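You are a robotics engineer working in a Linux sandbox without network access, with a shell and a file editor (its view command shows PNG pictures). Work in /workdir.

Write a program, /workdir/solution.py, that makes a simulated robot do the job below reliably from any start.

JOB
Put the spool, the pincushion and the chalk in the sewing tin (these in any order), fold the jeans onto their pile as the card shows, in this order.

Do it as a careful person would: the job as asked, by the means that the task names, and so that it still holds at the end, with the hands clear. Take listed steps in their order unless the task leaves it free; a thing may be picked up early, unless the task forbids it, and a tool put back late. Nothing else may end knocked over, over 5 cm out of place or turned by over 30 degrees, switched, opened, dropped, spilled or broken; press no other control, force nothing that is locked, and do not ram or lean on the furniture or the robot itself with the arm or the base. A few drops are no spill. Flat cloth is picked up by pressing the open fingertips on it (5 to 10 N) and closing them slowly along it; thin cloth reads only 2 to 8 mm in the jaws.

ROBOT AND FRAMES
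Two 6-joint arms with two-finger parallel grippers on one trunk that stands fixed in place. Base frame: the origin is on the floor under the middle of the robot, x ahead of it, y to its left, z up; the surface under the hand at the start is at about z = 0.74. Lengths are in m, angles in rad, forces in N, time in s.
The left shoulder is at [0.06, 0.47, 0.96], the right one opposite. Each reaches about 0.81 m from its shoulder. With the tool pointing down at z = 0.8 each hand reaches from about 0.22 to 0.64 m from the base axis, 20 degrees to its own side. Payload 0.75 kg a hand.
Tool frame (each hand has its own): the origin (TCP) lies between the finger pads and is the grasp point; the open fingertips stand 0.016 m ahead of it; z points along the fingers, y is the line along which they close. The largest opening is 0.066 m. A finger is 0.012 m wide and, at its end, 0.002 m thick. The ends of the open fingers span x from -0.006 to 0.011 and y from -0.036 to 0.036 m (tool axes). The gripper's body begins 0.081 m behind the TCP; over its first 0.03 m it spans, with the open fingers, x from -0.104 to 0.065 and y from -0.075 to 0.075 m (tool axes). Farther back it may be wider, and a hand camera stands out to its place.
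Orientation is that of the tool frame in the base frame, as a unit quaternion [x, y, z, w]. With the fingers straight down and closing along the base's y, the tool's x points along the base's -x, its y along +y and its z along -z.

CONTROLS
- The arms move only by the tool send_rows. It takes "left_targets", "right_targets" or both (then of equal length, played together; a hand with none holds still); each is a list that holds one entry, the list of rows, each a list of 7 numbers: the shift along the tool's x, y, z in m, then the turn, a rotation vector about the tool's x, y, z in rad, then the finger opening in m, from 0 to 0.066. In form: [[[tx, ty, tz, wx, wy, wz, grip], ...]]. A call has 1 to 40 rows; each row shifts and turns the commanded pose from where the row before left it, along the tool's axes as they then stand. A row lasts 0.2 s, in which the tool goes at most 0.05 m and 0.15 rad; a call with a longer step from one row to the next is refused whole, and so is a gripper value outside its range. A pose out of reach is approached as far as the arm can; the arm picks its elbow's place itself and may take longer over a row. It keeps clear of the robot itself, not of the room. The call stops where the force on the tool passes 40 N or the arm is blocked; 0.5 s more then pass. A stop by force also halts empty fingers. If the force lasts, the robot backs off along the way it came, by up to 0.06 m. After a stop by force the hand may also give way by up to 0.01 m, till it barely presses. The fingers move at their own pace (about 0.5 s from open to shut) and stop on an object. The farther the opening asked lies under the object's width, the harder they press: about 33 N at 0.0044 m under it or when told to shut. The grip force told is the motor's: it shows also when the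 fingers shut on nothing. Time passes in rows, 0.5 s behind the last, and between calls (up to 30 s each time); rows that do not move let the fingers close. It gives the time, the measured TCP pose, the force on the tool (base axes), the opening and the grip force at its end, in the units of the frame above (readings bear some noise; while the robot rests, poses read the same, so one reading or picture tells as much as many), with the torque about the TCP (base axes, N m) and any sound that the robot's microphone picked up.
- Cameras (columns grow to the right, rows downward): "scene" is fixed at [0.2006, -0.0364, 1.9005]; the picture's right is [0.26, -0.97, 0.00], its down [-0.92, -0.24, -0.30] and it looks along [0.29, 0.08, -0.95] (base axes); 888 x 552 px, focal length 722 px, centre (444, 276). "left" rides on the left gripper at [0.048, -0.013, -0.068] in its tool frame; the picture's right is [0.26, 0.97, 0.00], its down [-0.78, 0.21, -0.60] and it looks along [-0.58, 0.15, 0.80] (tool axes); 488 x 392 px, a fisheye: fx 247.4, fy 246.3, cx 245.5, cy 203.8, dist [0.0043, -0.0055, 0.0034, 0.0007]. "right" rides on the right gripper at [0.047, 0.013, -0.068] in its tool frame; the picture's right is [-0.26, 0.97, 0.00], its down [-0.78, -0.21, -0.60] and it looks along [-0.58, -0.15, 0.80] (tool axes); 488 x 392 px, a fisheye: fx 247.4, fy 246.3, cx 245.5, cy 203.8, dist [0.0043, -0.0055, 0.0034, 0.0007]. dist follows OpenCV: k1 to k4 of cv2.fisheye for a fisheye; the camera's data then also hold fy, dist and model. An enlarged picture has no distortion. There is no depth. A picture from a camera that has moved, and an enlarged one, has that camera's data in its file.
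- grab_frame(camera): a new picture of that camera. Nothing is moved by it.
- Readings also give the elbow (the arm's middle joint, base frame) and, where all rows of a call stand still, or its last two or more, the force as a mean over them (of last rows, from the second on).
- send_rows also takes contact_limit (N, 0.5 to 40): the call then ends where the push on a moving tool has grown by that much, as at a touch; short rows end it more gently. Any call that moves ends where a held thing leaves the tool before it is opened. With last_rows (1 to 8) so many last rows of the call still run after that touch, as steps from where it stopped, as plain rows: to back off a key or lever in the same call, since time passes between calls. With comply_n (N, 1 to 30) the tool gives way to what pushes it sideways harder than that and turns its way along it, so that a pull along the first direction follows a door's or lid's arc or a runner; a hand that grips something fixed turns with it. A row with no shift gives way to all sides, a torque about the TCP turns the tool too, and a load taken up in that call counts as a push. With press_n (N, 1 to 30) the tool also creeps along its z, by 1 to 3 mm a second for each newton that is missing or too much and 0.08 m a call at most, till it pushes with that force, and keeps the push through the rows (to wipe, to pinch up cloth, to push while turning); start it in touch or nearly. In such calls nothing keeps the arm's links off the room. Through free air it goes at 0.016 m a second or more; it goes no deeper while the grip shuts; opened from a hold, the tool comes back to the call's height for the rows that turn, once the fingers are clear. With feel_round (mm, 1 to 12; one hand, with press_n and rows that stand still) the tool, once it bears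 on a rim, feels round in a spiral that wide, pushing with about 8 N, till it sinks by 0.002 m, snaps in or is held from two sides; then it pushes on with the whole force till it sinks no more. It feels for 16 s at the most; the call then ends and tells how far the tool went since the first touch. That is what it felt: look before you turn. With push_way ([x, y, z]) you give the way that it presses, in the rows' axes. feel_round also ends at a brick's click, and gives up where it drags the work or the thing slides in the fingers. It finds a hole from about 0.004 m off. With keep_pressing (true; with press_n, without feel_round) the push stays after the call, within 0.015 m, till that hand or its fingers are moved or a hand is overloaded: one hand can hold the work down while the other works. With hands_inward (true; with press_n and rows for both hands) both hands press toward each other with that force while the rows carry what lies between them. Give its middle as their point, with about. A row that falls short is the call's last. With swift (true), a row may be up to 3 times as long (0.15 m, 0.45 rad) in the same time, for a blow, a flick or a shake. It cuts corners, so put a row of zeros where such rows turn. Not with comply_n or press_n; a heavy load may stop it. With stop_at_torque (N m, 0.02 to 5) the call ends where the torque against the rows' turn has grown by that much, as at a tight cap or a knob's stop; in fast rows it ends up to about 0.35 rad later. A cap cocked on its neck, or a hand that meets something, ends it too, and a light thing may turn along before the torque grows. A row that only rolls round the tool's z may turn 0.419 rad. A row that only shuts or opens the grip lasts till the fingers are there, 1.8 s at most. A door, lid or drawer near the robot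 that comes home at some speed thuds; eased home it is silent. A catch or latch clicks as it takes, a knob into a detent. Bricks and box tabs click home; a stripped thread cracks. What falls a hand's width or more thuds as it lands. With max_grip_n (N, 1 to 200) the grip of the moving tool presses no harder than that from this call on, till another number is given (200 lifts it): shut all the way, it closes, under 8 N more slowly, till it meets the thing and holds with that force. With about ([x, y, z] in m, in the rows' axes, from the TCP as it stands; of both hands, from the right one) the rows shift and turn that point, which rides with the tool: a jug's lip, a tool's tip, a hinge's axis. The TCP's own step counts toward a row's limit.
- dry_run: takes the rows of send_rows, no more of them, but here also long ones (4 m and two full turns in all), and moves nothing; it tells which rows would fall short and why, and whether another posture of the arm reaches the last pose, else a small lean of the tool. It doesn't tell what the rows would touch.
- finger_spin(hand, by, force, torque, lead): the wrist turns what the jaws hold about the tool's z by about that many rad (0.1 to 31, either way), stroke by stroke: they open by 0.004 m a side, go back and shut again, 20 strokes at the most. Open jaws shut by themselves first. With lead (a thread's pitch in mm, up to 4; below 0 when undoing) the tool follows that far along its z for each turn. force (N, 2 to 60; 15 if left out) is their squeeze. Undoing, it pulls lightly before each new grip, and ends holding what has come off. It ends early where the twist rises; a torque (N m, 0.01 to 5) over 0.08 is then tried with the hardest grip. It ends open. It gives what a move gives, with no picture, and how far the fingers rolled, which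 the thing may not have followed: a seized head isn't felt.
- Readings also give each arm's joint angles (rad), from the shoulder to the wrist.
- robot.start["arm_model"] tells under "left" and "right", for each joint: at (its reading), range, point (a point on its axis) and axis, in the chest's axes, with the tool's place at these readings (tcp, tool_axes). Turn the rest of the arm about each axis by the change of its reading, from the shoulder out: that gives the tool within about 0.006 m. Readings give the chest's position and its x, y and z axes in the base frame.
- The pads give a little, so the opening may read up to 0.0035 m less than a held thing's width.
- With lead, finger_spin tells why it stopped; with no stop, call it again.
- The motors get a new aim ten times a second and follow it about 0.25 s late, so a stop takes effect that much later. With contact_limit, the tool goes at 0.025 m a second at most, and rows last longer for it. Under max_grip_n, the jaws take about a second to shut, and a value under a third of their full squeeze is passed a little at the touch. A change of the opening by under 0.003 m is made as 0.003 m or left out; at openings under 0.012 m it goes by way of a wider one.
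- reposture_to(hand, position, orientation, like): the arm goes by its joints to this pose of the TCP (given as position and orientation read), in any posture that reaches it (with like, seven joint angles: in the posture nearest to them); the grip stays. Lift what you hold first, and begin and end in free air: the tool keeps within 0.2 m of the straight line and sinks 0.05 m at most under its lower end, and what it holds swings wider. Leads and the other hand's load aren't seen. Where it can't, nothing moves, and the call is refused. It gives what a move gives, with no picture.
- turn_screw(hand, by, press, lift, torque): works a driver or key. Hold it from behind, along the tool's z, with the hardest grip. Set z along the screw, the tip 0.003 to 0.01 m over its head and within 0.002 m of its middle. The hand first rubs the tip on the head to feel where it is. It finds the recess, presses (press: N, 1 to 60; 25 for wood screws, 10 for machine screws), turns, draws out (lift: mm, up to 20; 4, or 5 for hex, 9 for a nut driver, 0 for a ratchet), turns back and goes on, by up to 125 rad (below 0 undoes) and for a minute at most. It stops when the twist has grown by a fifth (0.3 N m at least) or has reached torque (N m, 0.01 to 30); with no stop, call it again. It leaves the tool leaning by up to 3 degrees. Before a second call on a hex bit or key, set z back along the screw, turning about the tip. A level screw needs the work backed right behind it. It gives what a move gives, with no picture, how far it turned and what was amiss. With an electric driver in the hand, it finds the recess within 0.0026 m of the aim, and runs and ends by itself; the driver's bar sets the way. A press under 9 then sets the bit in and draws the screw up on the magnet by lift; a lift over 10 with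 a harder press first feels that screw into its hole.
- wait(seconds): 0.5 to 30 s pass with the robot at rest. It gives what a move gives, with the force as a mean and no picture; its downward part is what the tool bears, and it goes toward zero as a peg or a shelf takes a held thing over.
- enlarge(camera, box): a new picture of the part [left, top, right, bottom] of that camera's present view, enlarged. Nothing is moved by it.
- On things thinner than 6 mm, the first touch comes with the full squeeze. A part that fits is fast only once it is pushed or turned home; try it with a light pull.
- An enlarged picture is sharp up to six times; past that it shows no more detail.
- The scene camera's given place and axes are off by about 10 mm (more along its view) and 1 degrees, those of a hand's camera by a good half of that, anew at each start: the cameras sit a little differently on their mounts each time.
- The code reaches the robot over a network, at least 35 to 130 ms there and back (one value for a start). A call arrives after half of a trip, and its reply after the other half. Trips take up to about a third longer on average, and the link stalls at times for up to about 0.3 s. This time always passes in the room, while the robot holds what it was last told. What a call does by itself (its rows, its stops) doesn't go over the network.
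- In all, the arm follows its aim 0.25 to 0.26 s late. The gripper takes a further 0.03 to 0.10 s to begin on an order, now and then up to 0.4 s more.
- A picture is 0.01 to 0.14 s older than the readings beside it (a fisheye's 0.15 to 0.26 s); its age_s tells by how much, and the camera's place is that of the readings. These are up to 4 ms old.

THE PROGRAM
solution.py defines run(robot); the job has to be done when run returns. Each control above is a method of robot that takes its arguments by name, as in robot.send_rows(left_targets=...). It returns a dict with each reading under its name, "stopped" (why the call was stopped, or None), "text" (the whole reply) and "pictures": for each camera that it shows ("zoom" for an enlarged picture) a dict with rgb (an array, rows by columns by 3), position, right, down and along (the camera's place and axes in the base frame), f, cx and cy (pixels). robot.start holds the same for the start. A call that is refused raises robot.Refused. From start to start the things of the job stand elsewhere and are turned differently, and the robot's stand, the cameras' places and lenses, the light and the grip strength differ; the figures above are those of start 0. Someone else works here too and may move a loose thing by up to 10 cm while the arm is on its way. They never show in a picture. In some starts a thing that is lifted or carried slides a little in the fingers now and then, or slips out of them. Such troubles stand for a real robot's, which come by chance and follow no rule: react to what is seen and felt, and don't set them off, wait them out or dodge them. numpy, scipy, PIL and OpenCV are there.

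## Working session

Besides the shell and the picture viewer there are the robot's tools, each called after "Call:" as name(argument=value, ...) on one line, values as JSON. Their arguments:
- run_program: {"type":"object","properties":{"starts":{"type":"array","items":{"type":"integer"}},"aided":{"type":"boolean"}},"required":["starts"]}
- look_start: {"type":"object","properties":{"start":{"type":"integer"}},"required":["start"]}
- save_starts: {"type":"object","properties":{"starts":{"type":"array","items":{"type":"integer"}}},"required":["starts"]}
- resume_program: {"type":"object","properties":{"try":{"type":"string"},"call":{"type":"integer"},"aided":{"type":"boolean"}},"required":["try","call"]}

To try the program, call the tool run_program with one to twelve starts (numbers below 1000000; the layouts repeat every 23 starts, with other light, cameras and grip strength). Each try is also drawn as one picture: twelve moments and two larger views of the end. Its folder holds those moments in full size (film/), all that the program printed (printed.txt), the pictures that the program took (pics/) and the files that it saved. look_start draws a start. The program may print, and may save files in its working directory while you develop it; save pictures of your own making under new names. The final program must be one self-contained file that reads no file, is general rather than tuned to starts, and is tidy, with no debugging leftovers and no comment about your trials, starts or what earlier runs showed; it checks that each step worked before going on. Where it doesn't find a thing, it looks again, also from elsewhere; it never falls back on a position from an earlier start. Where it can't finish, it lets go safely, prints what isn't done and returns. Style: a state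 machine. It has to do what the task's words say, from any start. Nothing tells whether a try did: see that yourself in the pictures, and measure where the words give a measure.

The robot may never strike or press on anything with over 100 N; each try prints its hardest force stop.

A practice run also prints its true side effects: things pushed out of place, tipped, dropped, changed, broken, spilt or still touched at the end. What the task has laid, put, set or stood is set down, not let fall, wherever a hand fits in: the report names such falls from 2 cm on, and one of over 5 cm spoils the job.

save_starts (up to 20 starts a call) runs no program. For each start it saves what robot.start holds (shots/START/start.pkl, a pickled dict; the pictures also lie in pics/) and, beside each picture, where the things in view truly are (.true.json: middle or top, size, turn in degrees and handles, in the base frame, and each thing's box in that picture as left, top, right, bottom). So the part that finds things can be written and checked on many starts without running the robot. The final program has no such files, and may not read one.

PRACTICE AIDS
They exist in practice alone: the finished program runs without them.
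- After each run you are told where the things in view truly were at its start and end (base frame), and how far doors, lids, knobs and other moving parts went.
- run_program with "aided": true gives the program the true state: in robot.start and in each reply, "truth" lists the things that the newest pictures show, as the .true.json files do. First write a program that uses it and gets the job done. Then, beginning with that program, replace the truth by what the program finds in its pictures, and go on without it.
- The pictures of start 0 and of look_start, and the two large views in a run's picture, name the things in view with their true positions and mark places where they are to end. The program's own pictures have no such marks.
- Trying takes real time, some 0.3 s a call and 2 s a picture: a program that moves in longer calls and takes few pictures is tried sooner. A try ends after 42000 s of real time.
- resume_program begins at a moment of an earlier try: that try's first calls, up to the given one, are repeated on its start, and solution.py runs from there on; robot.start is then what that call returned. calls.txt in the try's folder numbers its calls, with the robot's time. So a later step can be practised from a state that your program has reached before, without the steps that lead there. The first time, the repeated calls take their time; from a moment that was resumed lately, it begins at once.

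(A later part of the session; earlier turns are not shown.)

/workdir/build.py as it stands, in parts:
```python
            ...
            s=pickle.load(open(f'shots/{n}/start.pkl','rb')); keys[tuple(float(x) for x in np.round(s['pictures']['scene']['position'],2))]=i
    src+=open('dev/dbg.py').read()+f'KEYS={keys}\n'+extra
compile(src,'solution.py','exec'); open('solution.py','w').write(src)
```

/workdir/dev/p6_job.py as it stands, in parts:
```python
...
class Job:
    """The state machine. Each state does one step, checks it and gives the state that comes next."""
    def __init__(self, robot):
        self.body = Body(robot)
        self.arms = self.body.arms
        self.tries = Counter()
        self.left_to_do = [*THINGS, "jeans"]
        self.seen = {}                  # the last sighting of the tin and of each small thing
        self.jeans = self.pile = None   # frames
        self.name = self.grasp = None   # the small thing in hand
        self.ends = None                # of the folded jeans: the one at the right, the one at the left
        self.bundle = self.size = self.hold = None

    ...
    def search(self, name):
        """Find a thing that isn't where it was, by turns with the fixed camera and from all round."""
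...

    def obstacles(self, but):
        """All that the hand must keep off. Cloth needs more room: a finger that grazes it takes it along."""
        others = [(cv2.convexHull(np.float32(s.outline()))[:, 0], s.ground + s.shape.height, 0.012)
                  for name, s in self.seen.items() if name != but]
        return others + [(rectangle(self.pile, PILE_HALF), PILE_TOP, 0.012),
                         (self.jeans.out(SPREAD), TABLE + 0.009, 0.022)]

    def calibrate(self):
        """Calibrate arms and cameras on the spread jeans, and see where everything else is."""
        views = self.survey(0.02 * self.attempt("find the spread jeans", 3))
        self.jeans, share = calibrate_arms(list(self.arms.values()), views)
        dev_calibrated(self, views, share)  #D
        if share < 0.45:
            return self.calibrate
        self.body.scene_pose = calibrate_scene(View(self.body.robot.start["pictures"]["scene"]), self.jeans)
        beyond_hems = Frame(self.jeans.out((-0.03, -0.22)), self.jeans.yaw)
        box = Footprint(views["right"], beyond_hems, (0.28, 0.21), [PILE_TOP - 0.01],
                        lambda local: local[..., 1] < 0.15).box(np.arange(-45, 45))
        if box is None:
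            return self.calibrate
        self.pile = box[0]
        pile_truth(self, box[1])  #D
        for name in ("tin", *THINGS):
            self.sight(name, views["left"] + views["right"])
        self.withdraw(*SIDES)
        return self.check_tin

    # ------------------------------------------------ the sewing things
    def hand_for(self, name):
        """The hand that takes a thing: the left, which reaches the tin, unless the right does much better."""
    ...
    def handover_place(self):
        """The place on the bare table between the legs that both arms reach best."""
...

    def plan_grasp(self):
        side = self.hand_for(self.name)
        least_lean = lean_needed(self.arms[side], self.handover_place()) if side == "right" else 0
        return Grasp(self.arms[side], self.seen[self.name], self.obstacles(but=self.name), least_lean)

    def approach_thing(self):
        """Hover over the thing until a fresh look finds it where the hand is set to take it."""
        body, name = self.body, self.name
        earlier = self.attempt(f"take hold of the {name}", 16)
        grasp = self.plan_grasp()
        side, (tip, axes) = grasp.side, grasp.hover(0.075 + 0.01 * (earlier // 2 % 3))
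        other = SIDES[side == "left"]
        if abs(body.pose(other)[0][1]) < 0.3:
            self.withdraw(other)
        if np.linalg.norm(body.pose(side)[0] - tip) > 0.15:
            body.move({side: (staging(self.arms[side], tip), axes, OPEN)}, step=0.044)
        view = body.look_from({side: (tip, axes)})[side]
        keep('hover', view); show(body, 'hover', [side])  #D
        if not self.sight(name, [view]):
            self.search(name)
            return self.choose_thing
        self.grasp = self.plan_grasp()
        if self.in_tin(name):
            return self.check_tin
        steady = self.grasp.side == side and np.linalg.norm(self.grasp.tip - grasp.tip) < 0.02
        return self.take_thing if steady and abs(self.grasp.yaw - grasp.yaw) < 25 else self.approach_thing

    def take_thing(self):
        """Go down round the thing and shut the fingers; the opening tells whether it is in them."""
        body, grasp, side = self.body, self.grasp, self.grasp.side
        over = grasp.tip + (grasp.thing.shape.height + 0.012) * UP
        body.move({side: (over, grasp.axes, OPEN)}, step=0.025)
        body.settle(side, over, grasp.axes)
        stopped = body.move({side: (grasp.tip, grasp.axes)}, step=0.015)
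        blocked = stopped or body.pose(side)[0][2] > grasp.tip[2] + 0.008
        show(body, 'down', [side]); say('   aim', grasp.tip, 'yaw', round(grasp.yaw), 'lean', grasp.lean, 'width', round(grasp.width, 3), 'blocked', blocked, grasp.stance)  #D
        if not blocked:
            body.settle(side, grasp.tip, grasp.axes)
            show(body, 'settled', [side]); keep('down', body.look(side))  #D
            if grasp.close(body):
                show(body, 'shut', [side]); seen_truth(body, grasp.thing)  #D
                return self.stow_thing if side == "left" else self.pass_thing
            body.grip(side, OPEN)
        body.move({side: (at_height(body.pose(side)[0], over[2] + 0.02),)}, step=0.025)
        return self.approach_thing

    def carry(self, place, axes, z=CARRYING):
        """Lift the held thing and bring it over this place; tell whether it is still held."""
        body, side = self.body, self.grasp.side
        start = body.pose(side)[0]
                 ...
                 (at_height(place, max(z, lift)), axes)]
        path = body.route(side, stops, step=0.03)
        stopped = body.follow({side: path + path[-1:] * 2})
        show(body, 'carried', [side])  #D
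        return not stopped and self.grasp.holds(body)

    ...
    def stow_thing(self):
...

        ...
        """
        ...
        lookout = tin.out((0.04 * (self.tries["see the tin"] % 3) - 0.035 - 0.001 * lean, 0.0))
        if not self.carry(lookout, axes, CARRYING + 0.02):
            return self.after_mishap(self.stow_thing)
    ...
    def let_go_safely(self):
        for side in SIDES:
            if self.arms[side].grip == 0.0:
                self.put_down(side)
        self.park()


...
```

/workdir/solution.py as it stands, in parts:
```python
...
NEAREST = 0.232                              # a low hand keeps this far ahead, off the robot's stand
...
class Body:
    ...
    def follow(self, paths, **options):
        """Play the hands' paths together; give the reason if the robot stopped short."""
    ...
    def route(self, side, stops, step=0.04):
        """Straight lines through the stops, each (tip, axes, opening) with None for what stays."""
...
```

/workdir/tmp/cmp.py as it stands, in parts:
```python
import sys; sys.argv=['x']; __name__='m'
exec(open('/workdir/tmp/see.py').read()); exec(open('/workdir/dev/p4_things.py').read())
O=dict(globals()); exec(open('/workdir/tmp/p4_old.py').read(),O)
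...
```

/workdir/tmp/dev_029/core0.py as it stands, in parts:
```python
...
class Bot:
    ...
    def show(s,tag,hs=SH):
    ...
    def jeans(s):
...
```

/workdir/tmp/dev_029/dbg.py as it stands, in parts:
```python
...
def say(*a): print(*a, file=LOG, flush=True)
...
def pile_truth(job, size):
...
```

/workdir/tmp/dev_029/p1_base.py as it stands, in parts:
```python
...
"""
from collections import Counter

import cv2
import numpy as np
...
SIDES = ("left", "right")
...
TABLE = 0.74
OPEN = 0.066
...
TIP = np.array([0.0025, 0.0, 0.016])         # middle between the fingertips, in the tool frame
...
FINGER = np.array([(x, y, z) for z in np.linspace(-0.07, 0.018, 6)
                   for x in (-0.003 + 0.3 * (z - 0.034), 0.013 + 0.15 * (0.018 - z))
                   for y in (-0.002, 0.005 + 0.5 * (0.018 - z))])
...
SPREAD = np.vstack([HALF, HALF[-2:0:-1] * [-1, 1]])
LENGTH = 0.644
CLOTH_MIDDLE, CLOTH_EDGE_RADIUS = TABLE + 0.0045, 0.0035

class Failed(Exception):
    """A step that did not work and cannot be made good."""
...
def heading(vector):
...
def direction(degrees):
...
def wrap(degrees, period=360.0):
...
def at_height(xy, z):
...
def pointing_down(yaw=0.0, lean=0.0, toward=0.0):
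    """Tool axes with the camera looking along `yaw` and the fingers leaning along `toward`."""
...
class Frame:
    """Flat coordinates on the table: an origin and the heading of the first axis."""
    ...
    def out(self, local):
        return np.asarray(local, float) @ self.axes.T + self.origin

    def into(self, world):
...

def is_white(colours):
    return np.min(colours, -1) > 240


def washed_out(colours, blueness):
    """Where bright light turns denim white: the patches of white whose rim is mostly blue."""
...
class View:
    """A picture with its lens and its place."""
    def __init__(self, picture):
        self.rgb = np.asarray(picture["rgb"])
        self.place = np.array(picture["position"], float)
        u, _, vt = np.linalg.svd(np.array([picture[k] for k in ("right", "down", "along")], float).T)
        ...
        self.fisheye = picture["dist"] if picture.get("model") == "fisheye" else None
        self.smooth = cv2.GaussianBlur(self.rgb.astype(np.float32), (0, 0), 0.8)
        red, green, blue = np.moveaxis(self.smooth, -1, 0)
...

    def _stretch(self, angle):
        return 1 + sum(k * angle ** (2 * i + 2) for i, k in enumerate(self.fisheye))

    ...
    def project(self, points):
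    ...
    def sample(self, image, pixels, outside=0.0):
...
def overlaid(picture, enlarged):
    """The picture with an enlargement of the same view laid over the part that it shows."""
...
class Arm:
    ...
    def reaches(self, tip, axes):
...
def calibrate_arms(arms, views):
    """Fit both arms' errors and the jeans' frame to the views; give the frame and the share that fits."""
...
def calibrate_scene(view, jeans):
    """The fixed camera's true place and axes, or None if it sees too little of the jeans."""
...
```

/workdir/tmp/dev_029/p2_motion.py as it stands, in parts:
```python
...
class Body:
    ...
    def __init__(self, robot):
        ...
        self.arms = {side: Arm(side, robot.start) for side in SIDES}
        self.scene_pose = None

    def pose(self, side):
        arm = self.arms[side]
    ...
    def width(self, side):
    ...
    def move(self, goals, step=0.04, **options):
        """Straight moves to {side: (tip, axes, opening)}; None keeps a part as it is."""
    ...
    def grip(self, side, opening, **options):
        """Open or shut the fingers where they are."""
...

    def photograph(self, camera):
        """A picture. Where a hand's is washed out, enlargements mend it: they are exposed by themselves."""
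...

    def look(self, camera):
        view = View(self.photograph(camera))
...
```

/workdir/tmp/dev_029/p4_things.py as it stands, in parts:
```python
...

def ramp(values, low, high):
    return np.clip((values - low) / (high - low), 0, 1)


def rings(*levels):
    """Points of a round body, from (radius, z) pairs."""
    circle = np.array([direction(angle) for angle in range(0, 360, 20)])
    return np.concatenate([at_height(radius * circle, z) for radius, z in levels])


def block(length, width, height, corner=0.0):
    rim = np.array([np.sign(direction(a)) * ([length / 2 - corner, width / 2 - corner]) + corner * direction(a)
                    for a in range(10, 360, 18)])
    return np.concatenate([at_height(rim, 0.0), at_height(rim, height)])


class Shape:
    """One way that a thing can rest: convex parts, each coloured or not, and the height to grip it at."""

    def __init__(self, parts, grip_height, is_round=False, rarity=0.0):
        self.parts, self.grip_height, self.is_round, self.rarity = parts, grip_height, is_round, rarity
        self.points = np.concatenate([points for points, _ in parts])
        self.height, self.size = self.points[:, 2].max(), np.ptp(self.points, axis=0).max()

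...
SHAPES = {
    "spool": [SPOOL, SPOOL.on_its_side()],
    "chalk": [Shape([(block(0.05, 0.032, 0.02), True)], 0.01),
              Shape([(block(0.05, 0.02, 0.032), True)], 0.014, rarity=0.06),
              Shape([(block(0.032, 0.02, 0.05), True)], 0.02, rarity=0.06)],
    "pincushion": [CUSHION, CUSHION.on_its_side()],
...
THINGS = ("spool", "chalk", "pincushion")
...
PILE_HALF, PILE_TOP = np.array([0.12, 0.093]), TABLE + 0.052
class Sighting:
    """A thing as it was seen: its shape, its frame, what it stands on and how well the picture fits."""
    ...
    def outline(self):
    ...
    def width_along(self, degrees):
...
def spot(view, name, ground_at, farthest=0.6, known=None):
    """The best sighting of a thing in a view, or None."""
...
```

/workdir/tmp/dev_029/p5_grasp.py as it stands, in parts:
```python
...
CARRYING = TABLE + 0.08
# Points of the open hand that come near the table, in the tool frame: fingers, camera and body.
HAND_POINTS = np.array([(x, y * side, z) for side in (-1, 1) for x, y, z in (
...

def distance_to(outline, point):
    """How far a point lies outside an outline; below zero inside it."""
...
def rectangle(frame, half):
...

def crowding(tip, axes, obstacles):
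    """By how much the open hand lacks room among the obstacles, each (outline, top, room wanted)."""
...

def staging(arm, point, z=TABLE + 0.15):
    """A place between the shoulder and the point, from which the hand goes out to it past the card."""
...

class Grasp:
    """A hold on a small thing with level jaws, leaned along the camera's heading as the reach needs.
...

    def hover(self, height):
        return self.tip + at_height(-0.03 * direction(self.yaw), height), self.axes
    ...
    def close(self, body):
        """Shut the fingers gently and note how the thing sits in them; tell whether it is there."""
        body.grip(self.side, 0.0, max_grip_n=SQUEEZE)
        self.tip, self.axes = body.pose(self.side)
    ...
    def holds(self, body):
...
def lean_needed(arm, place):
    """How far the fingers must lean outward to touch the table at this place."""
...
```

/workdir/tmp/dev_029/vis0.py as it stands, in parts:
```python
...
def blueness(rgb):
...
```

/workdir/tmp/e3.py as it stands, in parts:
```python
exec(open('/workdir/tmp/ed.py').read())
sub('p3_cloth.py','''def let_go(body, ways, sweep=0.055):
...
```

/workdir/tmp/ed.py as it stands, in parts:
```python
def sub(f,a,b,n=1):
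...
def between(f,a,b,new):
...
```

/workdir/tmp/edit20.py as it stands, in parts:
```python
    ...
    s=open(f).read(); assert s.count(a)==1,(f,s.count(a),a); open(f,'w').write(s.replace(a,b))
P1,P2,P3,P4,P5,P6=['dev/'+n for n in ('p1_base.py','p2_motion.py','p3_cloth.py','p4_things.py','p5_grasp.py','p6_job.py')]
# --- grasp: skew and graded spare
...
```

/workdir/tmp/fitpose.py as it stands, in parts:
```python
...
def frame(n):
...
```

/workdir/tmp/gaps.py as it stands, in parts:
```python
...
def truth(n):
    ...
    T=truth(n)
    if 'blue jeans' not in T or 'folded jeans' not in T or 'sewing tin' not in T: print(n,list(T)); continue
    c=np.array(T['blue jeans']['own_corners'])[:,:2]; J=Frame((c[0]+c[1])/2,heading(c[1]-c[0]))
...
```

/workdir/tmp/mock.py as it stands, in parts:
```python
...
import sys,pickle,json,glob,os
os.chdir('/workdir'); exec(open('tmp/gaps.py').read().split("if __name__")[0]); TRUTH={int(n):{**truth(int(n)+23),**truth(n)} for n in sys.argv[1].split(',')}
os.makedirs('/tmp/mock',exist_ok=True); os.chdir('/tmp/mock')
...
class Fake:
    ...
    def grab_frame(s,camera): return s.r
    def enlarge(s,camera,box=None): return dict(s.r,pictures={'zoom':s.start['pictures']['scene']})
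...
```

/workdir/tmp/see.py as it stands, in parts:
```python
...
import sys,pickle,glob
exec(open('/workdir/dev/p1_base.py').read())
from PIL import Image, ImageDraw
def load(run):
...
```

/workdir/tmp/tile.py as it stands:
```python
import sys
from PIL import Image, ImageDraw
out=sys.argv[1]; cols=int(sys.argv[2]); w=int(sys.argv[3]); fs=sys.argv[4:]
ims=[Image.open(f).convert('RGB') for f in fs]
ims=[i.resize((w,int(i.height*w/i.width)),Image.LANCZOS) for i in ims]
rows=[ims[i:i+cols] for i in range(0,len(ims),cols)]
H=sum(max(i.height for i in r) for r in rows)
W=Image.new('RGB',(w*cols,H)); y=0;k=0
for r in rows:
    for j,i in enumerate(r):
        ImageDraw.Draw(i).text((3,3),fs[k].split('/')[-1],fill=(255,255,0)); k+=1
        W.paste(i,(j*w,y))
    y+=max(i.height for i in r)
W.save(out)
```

```bash
cd /workdir && python3 - <<'E'
exec(open('tmp/ed.py').read())
sub('p1_base.py','''        self.rgb = np.asarray(picture["rgb"])
        self.place''','''        self.place''')
between('p1_base.py','''        self.smooth = cv2.GaussianBlur(self.rgb''','''    def _stretch(''','''        self.set_colours(np.asarray(picture["rgb"]))
        self.clear = np.ones(self.light.shape, bool)
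        self.joints = None

    def set_colours(self, rgb):
        self.rgb, self.smooth = rgb, cv2.GaussianBlur(rgb.astype(np.float32), (0, 0), 0.8)
        red, green, blue = np.moveaxis(self.smooth, -1, 0)
        self.blueness = (blue - red) / (blue + red + 30)
        self.blueness[washed_out(self.smooth, self.blueness)] = 0.03
        self.redness = (red - green) / (red + green + 10)
        self.yellowness = (green - blue) / (green + blue + 10)
        self.light = self.smooth.mean(-1)

''')
sub('p1_base.py','''def is_white(colours):''','''def ramp(values, low, high):
    return np.clip((values - low) / (high - low), 0, 1)


def colour_gains(views):
    """The factors for red, green and blue that give the denim on the table its own hue in these views."""
    places = at_height(np.mgrid[0.25:0.65:0.008, -0.35:0.35:0.008].reshape(2, -1).T, TABLE)
    colours = np.concatenate([np.transpose([view.sample(plane, view.project(places))
                                            for plane in np.moveaxis(view.smooth, -1, 0)]) for view in views])
    colours = colours[(colours[:, 1] > 0.6 * np.percentile(colours[:, 1], 90)) & (colours.max(1) < 245)]
    if len(colours) < 300:
        return np.ones(3)
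    coldness = (255 * colours[:, 2] / (colours[:, 0] + colours[:, 2])).astype(np.uint8)
    denim = colours[coldness > cv2.threshold(coldness, 0, 1, cv2.THRESH_OTSU)[0]]
    return np.clip(DENIM_HUE / np.median(denim / denim[:, 1:2], 0), 0.8, 1.25)


def balanced(rgb, gains):
    """A picture without its colour cast. What was at full brightness stays so."""
    return np.uint8(np.clip(rgb * np.maximum(gains, gains + (1 - gains) * ramp(rgb, 235.0, 253.0)) + 0.5, 0, 255))


def is_white(colours):''')
sub('p1_base.py','''CLOTH_MIDDLE, CLOTH_EDGE''','''DENIM_HUE = np.array([0.882, 1.0, 1.097])     # red, green and blue as a neutral camera shows them
CLOTH_MIDDLE, CLOTH_EDGE''')
sub('p4_things.py','''def ramp(values, low, high):
    return np.clip((values - low) / (high - low), 0, 1)


''','')
sub('p2_motion.py','''        self.scene_pose = None
''','''        self.scene_pose = None
        self.gains = {camera: np.ones(3) for camera in (*SIDES, "scene")}
''')
between('p2_motion.py','    def photograph(','    def look(self','''    def balance_colours(self, camera, views):
        """Take a camera's colour cast out of these views of the jeans, and out of all its later ones."""
        gains = colour_gains(views)
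        self.gains[camera] *= gains
        for view in views:
            view.set_colours(balanced(view.rgb, gains))

    def photograph(self, camera):
        """A picture. Where a hand's is washed out, enlargements mend it: they are exposed by themselves."""
        neutral = lambda picture: {**picture, "rgb": balanced(picture["rgb"], self.gains[camera])}
        picture = neutral(self.robot.grab_frame(camera=camera)["pictures"][camera])
        for box in CLEAR_OF_FINGERS if camera in self.arms else ():
            if is_white(picture["rgb"][:CLEAR_OF_FINGERS[-1][-1]]).mean() > 0.06:
                picture = overlaid(picture, neutral(self.robot.enlarge(camera=camera, box=box)["pictures"]["zoom"]))
        return picture

''')
E
cat > tmp/gains.py <<'E'
exec(open('tmp/see.py').read().split("if __name__")[0])
import os,json
np.set_printoptions(precision=3,suppress=True,linewidth=170)
old=pickle.load(open('tmp/cast.pkl','rb')); H=[];S=[];seen=set()
for d in sorted(glob.glob('runs/0*_start*'),reverse=True):
    n=int(d.split('start')[-1].split('_')[0])
    if n in seen or not os.path.exists(d+'/pics.pkl') or n<100: continue
    V,e=load(d[5:])
    if 'cal0l' not in V: continue
    seen.add(n)
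    for h in SIDES:
        g=colour_gains([V[f'cal{i}{h[0]}'] for i in range(9)]); H.append(np.r_[n,np.log(g[[0,2]]),np.log(g[[0,2]])+old[n,h][2:4]-[-0.126,0.093]])
H=np.array(H); print(len(H),H.mean(0),H.std(0)); print(H[np.argsort(-np.abs(H[:,3:]).max(1))[:4]])
for n in range(40):
    v=View(pickle.load(open(f'shots/{n}/start.pkl','rb'))['pictures']['scene']); g=colour_gains([v])
    T=json.load(open(f'shots/{n}/pics/000_scene.true.json')); T=T if isinstance(T,list) else T['things']
    c=np.array([t for t in T if t['name']=='blue jeans'][0]['own_corners'])[:,:2]; J=Frame((c[0]+c[1])/2,heading(c[1]-c[0]))
    px=v.project(at_height(J.out([(s*u,w) for s in(-1,1) for u in np.arange(.1,.14,.005) for w in np.arange(.05,.5,.01)]),TABLE))
    col=np.array([v.sample(v.smooth[...,i],px) for i in range(3)]).T; ref=DENIM_HUE/np.median(col/col[:,1:2],0)
    S.append(np.r_[n,np.log(g[[0,2]]),np.log(g/ref)[[0,2]]])
S=np.array(S); print('scene',S.mean(0),S.std(0)); print(S[np.argsort(-np.abs(S[:,3:]).max(1))[:4]])
E
python3 tmp/gains.py
```

```text
68 [124.294  -0.022   0.02   -0.018   0.016] [27.827  0.035  0.03   0.008  0.01 ]
[[100.     -0.008   0.045  -0.031   0.038]
 [111.     -0.006   0.011  -0.03    0.033]
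 [108.     -0.029   0.004  -0.031   0.032]
 [123.     -0.029   0.028  -0.031   0.027]]
scene [19.5    0.003 -0.002    nan    nan] [11.543  0.041  0.04     nan    nan]
[[32.    -0.049  0.038  0.048 -0.045]
 [ 6.     0.011 -0.064 -0.02   0.016]
 [29.     0.036 -0.016 -0.014  0.015]
 [26.     0.104 -0.099 -0.012  0.006]]/workdir/tmp/gains.py:19: RuntimeWarning: invalid value encountered in divide
  col=np.array([v.sample(v.smooth[...,i],px) for i in range(3)]).T; ref=DENIM_HUE/np.median(col/col[:,1:2],0)
```

```bash
cd /workdir && python3 - <<'E'
exec(open('tmp/ed.py').read())
sub('p1_base.py','np.array([0.882, 1.0, 1.097]) ','np.array([0.898, 1.0, 1.08]) ')
sub('p6_job.py','''        self.jeans, share = calibrate_arms(''','''        for side in SIDES:
            self.body.balance_colours(side, views[side])
        self.jeans, share = calibrate_arms(''')
sub('p6_job.py','''        self.body.scene_pose = calibrate_scene(View(self.body.robot.start["pictures"]["scene"]), self.jeans)
''','')
sub('p6_job.py','''        pile_truth(self, box[1])  #D
        for name in ("tin", *THINGS):''','''        pile_truth(self, box[1])  #D
        overview = View(self.body.robot.start["pictures"]["scene"])
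        self.body.balance_colours("scene", [overview])
        self.body.scene_pose = calibrate_scene(overview, self.jeans)
        say('   gains', self.body.gains)  #D
        for name in ("tin", *THINGS):''')
E
cat > tmp/wb.py <<'E'
"""wb.py run_start.. : sightings in stored views, raw / balanced / with synthetic casts and balanced"""
exec(open('tmp/see.py').read().split("if __name__")[0]); exec(open('dev/p4_things.py').read())
import re,multiprocessing as mp
def one(run):
    V,e=load(run); log=open(f'runs/{run}/log.txt').read(); out=[]
    first={}
    for m in re.finditer(r'saw (\w+) \[\s*(\S+)\s+(\S+)\s*\].*?err \[\s*(\S+)\s+(\S+)\s*\]',log):
        first.setdefault(m[1],np.array([float(m[2])-float(m[4])/1000,float(m[3])-float(m[5])/1000]))
    raw={k:v.rgb for k,v in V.items()}
    for mode,cast in (('raw',None),('bal',(1,1,1)),('warm',(1.13,1,0.87)),('cold',(0.87,1,1.13))):
        res={}
        for h in SIDES:
            keys=[f'cal{i}{h[0]}' for i in range(9)]+(['check','check#2'] if h=='left' else [])
            for k in keys: V[k].set_colours(raw[k] if cast is None else np.uint8(np.clip(raw[k]*np.array(cast),0,255)))
            if cast is not None:
                g=colour_gains([V[k] for k in keys[:9]])
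                for k in keys: V[k].set_colours(balanced(V[k].rgb,g))
            for name in ('spool','chalk','pincushion'):
                if name not in first or (first[name][1]>0)!=(h=='left'): continue
                for k in ([f'cal0{h[0]}',f'cal2{h[0]}']+keys[9:]):
                    s=spot(V[k],name,lambda *_:TABLE)
                    r=res.setdefault(name,[0,0,0])
                    if s and np.linalg.norm(s.place-first[name])<0.03: r[0]+=1; r[2]+=s.fit
                    elif s: r[1]+=1
        out.append([res.get(n,[0,0,0]) for n in ('spool','chalk','pincushion')])
    return np.array(out)
if __name__=='__main__':
    runs=sys.argv[1:]
    with mp.Pool(min(8,mp.cpu_count())) as p: R=np.array(p.map(one,runs))
    np.set_printoptions(precision=2,suppress=True,linewidth=170)
    for i,mode in enumerate(('raw','bal','warm','cold')):
        T=R[:,i].sum(0); print(mode,'found',T[:,0],'false',T[:,1],'fit',T[:,2]/T[:,0],'worse in',[(r[4:],(R[j,i,:,0]-R[j,0,:,0]).astype(int).tolist()) for j,r in enumerate(runs) if (R[j,i,:,0]<R[j,0,:,0]-(i>1)).any()])
E
nproc; time python3 tmp/wb.py $(ls runs | grep "^02[89]_start\|^019_start" | grep -v 028_start203)
```

```text
2
raw found [123. 127.  69.] false [1. 0. 0.] fit [0.85 0.83 0.78] worse in []
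bal found [124. 131.  69.] false [1. 0. 0.] fit [0.87 0.83 0.79] worse in []
warm found [124. 130.  69.] false [1. 1. 0.] fit [0.86 0.83 0.78] worse in []
cold found [124. 131.  69.] false [1. 0. 0.] fit [0.86 0.84 0.79] worse in []
real	2m17.353s
user	3m59.394s
sys	0m4.638s
```

```bash
cd /workdir && python3 - <<'E'
import re,glob,collections,numpy as np
D=collections.defaultdict(list)
for f in glob.glob('runs/0[12]*/log.txt'):
    exp=None
    for l in open(f):
        m=re.search(r'lean \d+ width (\S+) blocked',l)
        if m: exp=float(m[1])
        m=re.match(r'shut .* w=(\S+) ',l)
        if m and exp: D[exp].append((round((float(m[1])-exp)*1000,1),f[5:-8]))
for k in sorted(D):
    v=sorted(D[k]); print(k,len(v),np.percentile([a for a,_ in v],[0,5,50,95]),v[-3:])
E
```

```text
0.032 57 [-31.7  -0.8  -0.6  -0.5] [(-0.5, '029_start128'), (-0.4, '015_start2'), (2.9, '029_start142')]
0.033 4 [-0.5   -0.5   -0.35   1.415] [(-0.5, '029_start125'), (-0.2, '014_start10'), (1.7, '020_start9')]
0.034 69 [-3.5 -1.7 -1.4 -1.3] [(-1.3, '029_start203'), (-1.2, '020_start10'), (-1.2, '029_start121')]
0.037 2 [-3.8  -3.77 -3.5  -3.23] [(-3.8, '020_start10'), (-3.2, '020_start2')]
0.047 21 [-0.5 -0.3 -0.1  0.1] [(0.0, '029_start165'), (0.1, '014_start0'), (0.1, '015_start6')]
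0.048 116 [-1.4 -1.3 -1.1 -0.8] [(-0.8, '019_start101'), (-0.8, '020_start10'), (-0.7, '020_start9')]
0.05 16 [-0.9   -0.75  -0.6    0.275] [(0.0, '019_start104'), (0.2, '028_start119'), (0.5, '015_start15')]
```

```bash
cd /workdir && python3 - <<'E'
exec(open('tmp/ed.py').read())
between('p5_grasp.py','# Points of the open hand','def distance_to','''OVER_CLOTH = TABLE + 0.014                   # fingertips at this level pass over the spread jeans
# The corners of the hand's camera and body that come near the table, in the tool frame.
HAND_CORNERS = np.array([(x, y * side, z) for side in (-1, 1)
                         for x, y, z in ((0.06, 0.02, -0.06), (0.065, 0.075, -0.081))])


''')
between('p5_grasp.py','def crowding(','def staging(','''def crowding(tip, axes, openings, obstacles):
    """How deep the hand, at any of these openings, gets into any of the obstacles, each (outline, top, margin)."""
    fingers = [(FINGER + (0, opening / 2, 0)) * (1, side, 1) for opening in openings for side in (-1, 1)]
    points = tip + (np.vstack([HAND_CORNERS, *fingers]) - TIP) @ axes.T
    return max([margin - distance_to(outline, point) for outline, top, margin in obstacles
                for point in points[points[:, 2] < top]] + [0.0])


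''')
between('p5_grasp.py','class Grasp:','    def hover(','''def stances_at(thing, outward):
    """The ways to stand at a thing: the hand's heading, its skew to the thing's sides, its offset along them."""
    if thing.shape.is_round:
        return [(outward + twist, 0, 0.0) for twist in range(-90, 91, 10)]
    variants = [(skew, 0.0) for skew in range(-30, 31, 15)] + [(0, -0.008), (0, 0.008)]
    stances = [(outward + wrap(thing.frame.yaw + square + skew - outward), skew, offset)
               for square in range(0, 360, 90) for skew, offset in variants]
    return [stance for stance in stances if abs(stance[0] - outward) < 100]


class Grasp:
    """A hold on a small thing with level jaws, leaned along the camera's heading as the reach needs.

    The jaws go down wide open, low and square to the middle of the thing, unless that takes them into
    one of the solid obstacles or onto the cloth.
    """

    def __init__(self, arm, thing, solids, cloth, least_lean=0):
        self.arm, self.side, self.thing = arm, arm.side, thing
        outward = arm.outward(thing.place)
        low = thing.ground + (0.004 if thing.ground < TABLE + 0.005 else 0.006)
        choices = []
        for (yaw, skew, offset), level in product(stances_at(thing, outward), {low, max(low, OVER_CLOTH)}):
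            span = thing.width_along(yaw + 90)
            poses = ((lean, *self.pose(yaw, lean, offset, level)) for lean in range(least_lean, 46, 2))
            lean, tip, axes = next((pose for pose in poses if self.feasible(*pose)), (None,) * 3)
            if lean is None or span > 0.056:
                continue
            for opening in {OPEN, min(OPEN, span + 0.016)}:
                tight, grazing = (crowding(tip, axes, (opening, span), those) for those in (solids, [cloth]))
                cost = (lean + 0.15 * abs(yaw - outward) + 2 * abs(skew) + 1000 * (span + abs(offset))
                        + 500 * (OPEN - opening) + 4000 * (level - low) + 6000 * tight + 3000 * grazing)
                choices.append((cost, yaw, lean, offset, level, opening, skew, tight))
        if not choices:
            raise Failed(f"the {thing.name} is out of the {arm.side} arm's reach")
        _, self.yaw, self.lean, offset, level, self.opening, skew, self.tightness = min(choices)
        self.stance = skew, offset, round(level - low, 3), round(self.opening, 3), round(self.tightness, 3)  #D
        self.tip, self.axes = self.pose(self.yaw, self.lean, offset, level)
        self.width = thing.width_along(self.yaw - skew + 90) / np.cos(np.radians(skew))
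        self.length = thing.width_along(self.yaw)
        self.in_hand = None

    def feasible(self, lean, tip, axes):
        """Whether the arm reaches this pose with some way to spare; at the greatest lean, with none."""
        spare = np.interp(lean, (36, 44), (0.012, 0.0))
        return self.arm.reaches(tip + spare * at_height(direction(self.arm.outward(tip)), 0.8), axes)

    def pose(self, yaw, lean, offset, level):
        """The hand's pose with its fingertips at this level and its pads on the thing."""
        thing = self.thing
        ahead = offset + (thing.ground + thing.shape.grip_height - level) * np.tan(np.radians(lean))
        return at_height(thing.place + ahead * direction(yaw), level), pointing_down(yaw, lean, yaw)

''')
sub('p5_grasp.py','''        """Shut the fingers gently and note how the thing sits in them; tell whether it is there."""
''','''        """Shut the fingers gently and note how the thing sits in them; tell whether it is there, and alone.

        At close quarters, a wider hold than the thing's own means that a neighbour's wall is in it too.
        """
''')
sub('p5_grasp.py','''@ self.axes
        return self.holds(body)''','''@ self.axes
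        return self.holds(body) and not (self.tightness > 0 and body.width(self.side) > self.width + 0.0013)''')
sub('p1_base.py','from collections import Counter\n','from collections import Counter\nfrom itertools import product\n')
between('p6_job.py','    def obstacles(self, but):','    def calibrate(self):','')
between('p6_job.py','    def plan_grasp(self):','    def approach_thing','''    def plan_grasp(self):
        """A grasp clear of all else. Cloth gets the widest margin: a finger that grazes it takes it along."""
        side = self.hand_for(self.name)
        least_lean = lean_needed(self.arms[side], self.handover_place()) if side == "right" else 0
        solids = [(cv2.convexHull(np.float32(s.outline()))[:, 0], s.ground + s.shape.height + 0.004, 0.004)
                  for name, s in self.seen.items() if name != self.name]
        solids.append((rectangle(self.pile, PILE_HALF), PILE_TOP + 0.004, 0.004))
        cloth = self.jeans.out(SPREAD), OVER_CLOTH - 0.004, 0.011
        return Grasp(self.arms[side], self.seen[self.name], solids, cloth, least_lean)

''')
sub('p6_job.py','body.move({side: (over, grasp.axes, OPEN)}, step=0.025)','body.move({side: (over, grasp.axes, grasp.opening)}, step=0.025)')
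sub('p6_job.py','''            body.grip(side, OPEN)
        body.move({side: (at_height(body.pose(side)[0], over[2] + 0.02),)}''','''            show(body, 'refused', [side])  #D
            body.grip(side, grasp.opening)
        body.move({side: (at_height(body.pose(side)[0], over[2] + 0.02),)}''')
E
cat > tmp/clear.py <<'E'
import sys,pickle,os,time
os.chdir('/workdir'); exec(open('tmp/gaps.py').read().split("if __name__")[0])
for f in ('p2_motion','p3_cloth','p4_things','p5_grasp','p6_job'): exec(open(f'dev/{f}.py').read())
class R: pass
def make(n):
    T={**truth(n+23),**truth(n)} if n<17 else truth(n)
    r=R(); r.start=pickle.load(open(f'shots/{n}/start.pkl','rb')); job=Job(r)
    c=np.array(T['blue jeans']['own_corners'])[:,:2]; job.jeans=Frame((c[0]+c[1])/2,heading(c[1]-c[0])); P=T.get('folded jeans',dict(centre=[0.41,-0.48],yaw=-90)); job.pile=Frame(P['centre'],P['yaw']+90)
    tin=T['sewing tin']; job.seen['tin']=Sighting('tin',SHAPES['tin'][0],Frame(tin['centre'],tin['yaw']+90),TABLE)
    for k in THINGS:
        if k in T: job.seen[k]=Sighting(k,SHAPES[k][0],Frame(T[k]['centre'],T[k]['yaw']),TABLE)
    return job
def report(n,job,k,always=False):
    job.name=k; t=time.time(); g=job.plan_grasp(); t=time.time()-t; O=job.jeans.out(SPREAD); gap=min(distance_to(O,p) for p in job.seen[k].outline())
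    d=min(distance_to(O,(g.tip+g.axes[:,1]*y)) for y in (-g.opening/2-.003,g.opening/2+.003,-g.width/2,g.width/2))
    if always or gap<0.03 or tuple(g.stance)!=(0,0,0,0.066,0): print(n,k,g.side,'gap',round(gap*1000),'finger',round(d*1000),'yaw',round(g.yaw),'lean',g.lean,tuple(map(float,g.stance)),'w',round(g.width,3),f'{t:.2f}s')
if __name__=='__main__':
  for n in range(23):
    job=make(n)
    for k in THINGS:
        if k in job.seen: report(n,job,k)
  job=make(4)
  for p,y in (((0.54,0.322),83),((0.54,0.315),84),((0.535,0.34),0),((0.53,0.36),45)):
    job.seen['chalk']=Sighting('chalk',SHAPES['chalk'][0],Frame(p,y),TABLE); report(p,job,'chalk',True)
    job.seen.pop('chalk'); job.seen['pincushion']=Sighting('pincushion',SHAPES['pincushion'][0],Frame(np.add(p,(.003,0)),y),TABLE); report(p,job,'pincushion',True); job.seen.pop('pincushion')
E
python3 tmp/clear.py
```

```text
4 chalk left gap -2 finger 20 yaw -97 lean 8 (0.0, -0.008, 0.0, 0.066, 0.0) w 0.032 0.02s
8 chalk left gap 16 finger 31 yaw -7 lean 0 (0.0, 0.0, 0.0, 0.066, 0.0) w 0.032 0.01s
14 chalk left gap 24 finger 9 yaw -16 lean 0 (0.0, 0.0, 0.0, 0.048, 0.0) w 0.032 0.02s
14 pincushion right gap 15 finger 23 yaw 66 lean 16 (0.0, 0.0, 0.0, 0.066, 0.0) w 0.048 0.04s
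17 chalk left gap 5 finger 29 yaw 41 lean 0 (0.0, 0.0, 0.0, 0.066, 0.0) w 0.032 0.01s
19 spool left gap 27 finger 32 yaw -7 lean 0 (0.0, 0.0, 0.0, 0.066, 0.0) w 0.034 0.03s
(0.54, 0.322) chalk left gap 9 finger -1 yaw -7 lean 0 (0.0, 0.0, 0.01, 0.066, 0.0) w 0.05 0.02s
(0.54, 0.322) pincushion left gap 11 finger 7 yaw -37 lean 0 (0.0, 0.0, 0.0, 0.063, 0.0) w 0.047 0.03s
(0.54, 0.315) chalk left gap 2 finger -8 yaw -6 lean 0 (0.0, 0.0, 0.01, 0.066, 0.0) w 0.05 0.02s
(0.54, 0.315) pincushion left gap 4 finger -6 yaw -18 lean 0 (0.0, 0.0, 0.01, 0.066, 0.0) w 0.048 0.03s
(0.535, 0.34) chalk left gap 36 finger 17 yaw 0 lean 0 (0.0, 0.0, 0.0, 0.066, 0.0) w 0.032 0.02s
(0.535, 0.34) pincushion left gap 29 finger 17 yaw -5 lean 0 (0.0, 0.0, 0.0, 0.066, 0.0) w 0.048 0.03s
(0.53, 0.36) chalk left gap 44 finger 41 yaw -45 lean 0 (0.0, 0.008, 0.0, 0.066, 0.023) w 0.05 0.01s
(0.53, 0.36) pincushion left gap 49 finger 37 yaw -3 lean 0 (0.0, 0.0, 0.0, 0.066, 0.003) w 0.048 0.03s
```

```bash
cd /workdir && sed -i 's/+ 500 \* (OPEN - opening)/+ 1000 * (OPEN - opening)/' dev/p5_grasp.py && python3 tmp/clear.py | sed -n 3p; ls runs/029_start142/pics | grep png | tail -32 | tr '\n' ' '; python3 tmp/tile.py tmp/t.png 4 400 $(ls runs/029_start142/pics/*scene.png | tail -1) $(ls runs/029_start142/pics/*left.png | tail -9 | head -7)
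```

```text
14 chalk left gap 24 finger 39 yaw 74 lean 0 (0.0, 0.0, 0.0, 0.066, 0.0) w 0.05 0.02s
291_right.png 293_left.png 294_right.png 296_left.png 297_right.png 299_left.png 300_right.png 303_left.png 304_right.png 306_left.png 307_right.png 309_left.png 310_right.png 312_scene.png 315_left.png 316_right.png 318_left.png 319_right.png 321_left.png 322_right.png 324_left.png 325_right.png 327_left.png 328_right.png 330_left.png 331_right.png 334_left.png 335_right.png 337_left.png 338_right.png 340_left.png 341_right.png 
```

View /workdir/tmp/t.png

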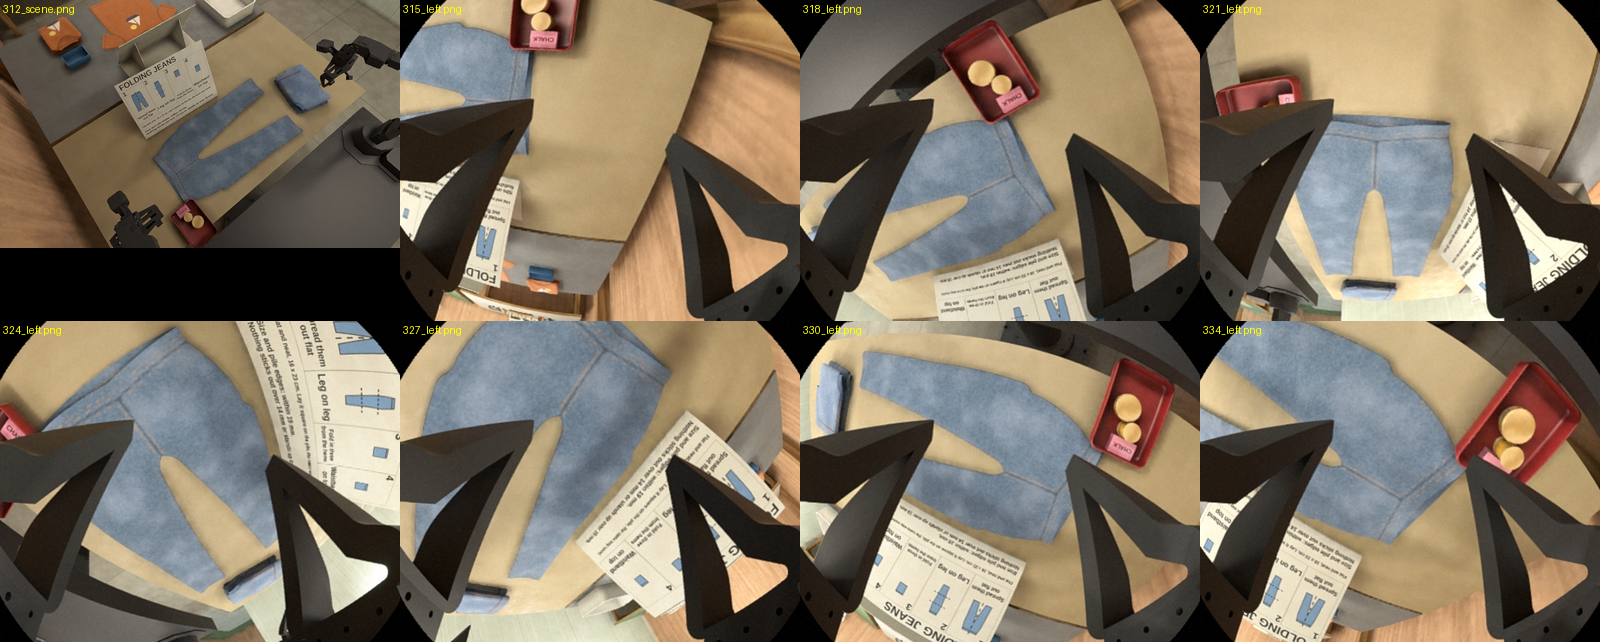

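```bash
cd /workdir && python3 - <<'E'
exec(open('tmp/ed.py').read())
sub('p6_job.py','''        if not self.carry(lookout, axes''','''        lookout[0] = max(lookout[0], NEAREST + 0.001 * lean)
        if not self.carry(lookout, axes''')
sub('p6_job.py','''        path = body.route(side, stops, step=0.03)
''','''        path = body.route(side, stops, step=0.03)
        if DROP and dev_drop(self, path): return False  #D
''')
open('dev/dbg.py','a').write('''DROP = 0; DROPPED = set()
def dev_drop(job, path):
    b, side = job.body, job.grasp.side
    if (job.name, side) in DROPPED: return False
    DROPPED.add((job.name, side)); rng = np.random.default_rng(int(b.reply['clock'] * 1000) + DROP)
    k = int(rng.integers(3, 10)); k = min(k, len(path) - 1)
    b.follow({side: path[:k] + [(p, R, min(OPEN, b.width(side) + 0.012)) for p, R, _ in path[k:k + 2]]}); b.look(side)
    say('   DROP', job.name, side, k, b.pose(side)[0], b.robot.known.get(job.name)); return True
''')
E
cat build.py | head -30; python3 build.py dev DROP=1 STOP_AT='"fold_legs"' && python3 -c "compile(open('solution.py').read(),'s','exec')" && tail -3 solution.py
```

```text
"""usage: build.py final | build.py dev [start,start,...] [NAME=value ...]  (concatenates the dev parts into solution.py)"""
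import sys, pickle, glob, re, os, numpy as np
src=''.join(open(f).read() for f in sorted(glob.glob('dev/p[0-9]*.py')))
if sys.argv[1]=='final':
    src=''.join(l for l in src.splitlines(True) if not l.rstrip().endswith('#D'))
    assert not re.search(r'\b(keep|say|show|truth|zoom)\(',src), re.findall(r'.*\b(?:keep|say|show|truth|zoom)\(.*',src)
else:
    keys={}; extra='STOP_AT=None\n'
    for a in sys.argv[2:]:
        if '=' in a: extra+=a+'\n'; continue
        for i,n in enumerate(a.split(',')):
            s=pickle.load(open(f'shots/{n}/start.pkl','rb')); keys[tuple(float(x) for x in np.round(s['pictures']['scene']['position'],2))]=i
    src+=open('dev/dbg.py').read()+f'KEYS={keys}\n'+extra
compile(src,'solution.py','exec'); open('solution.py','w').write(src)
STOP_AT=None
DROP=1
STOP_AT="fold_legs"
```

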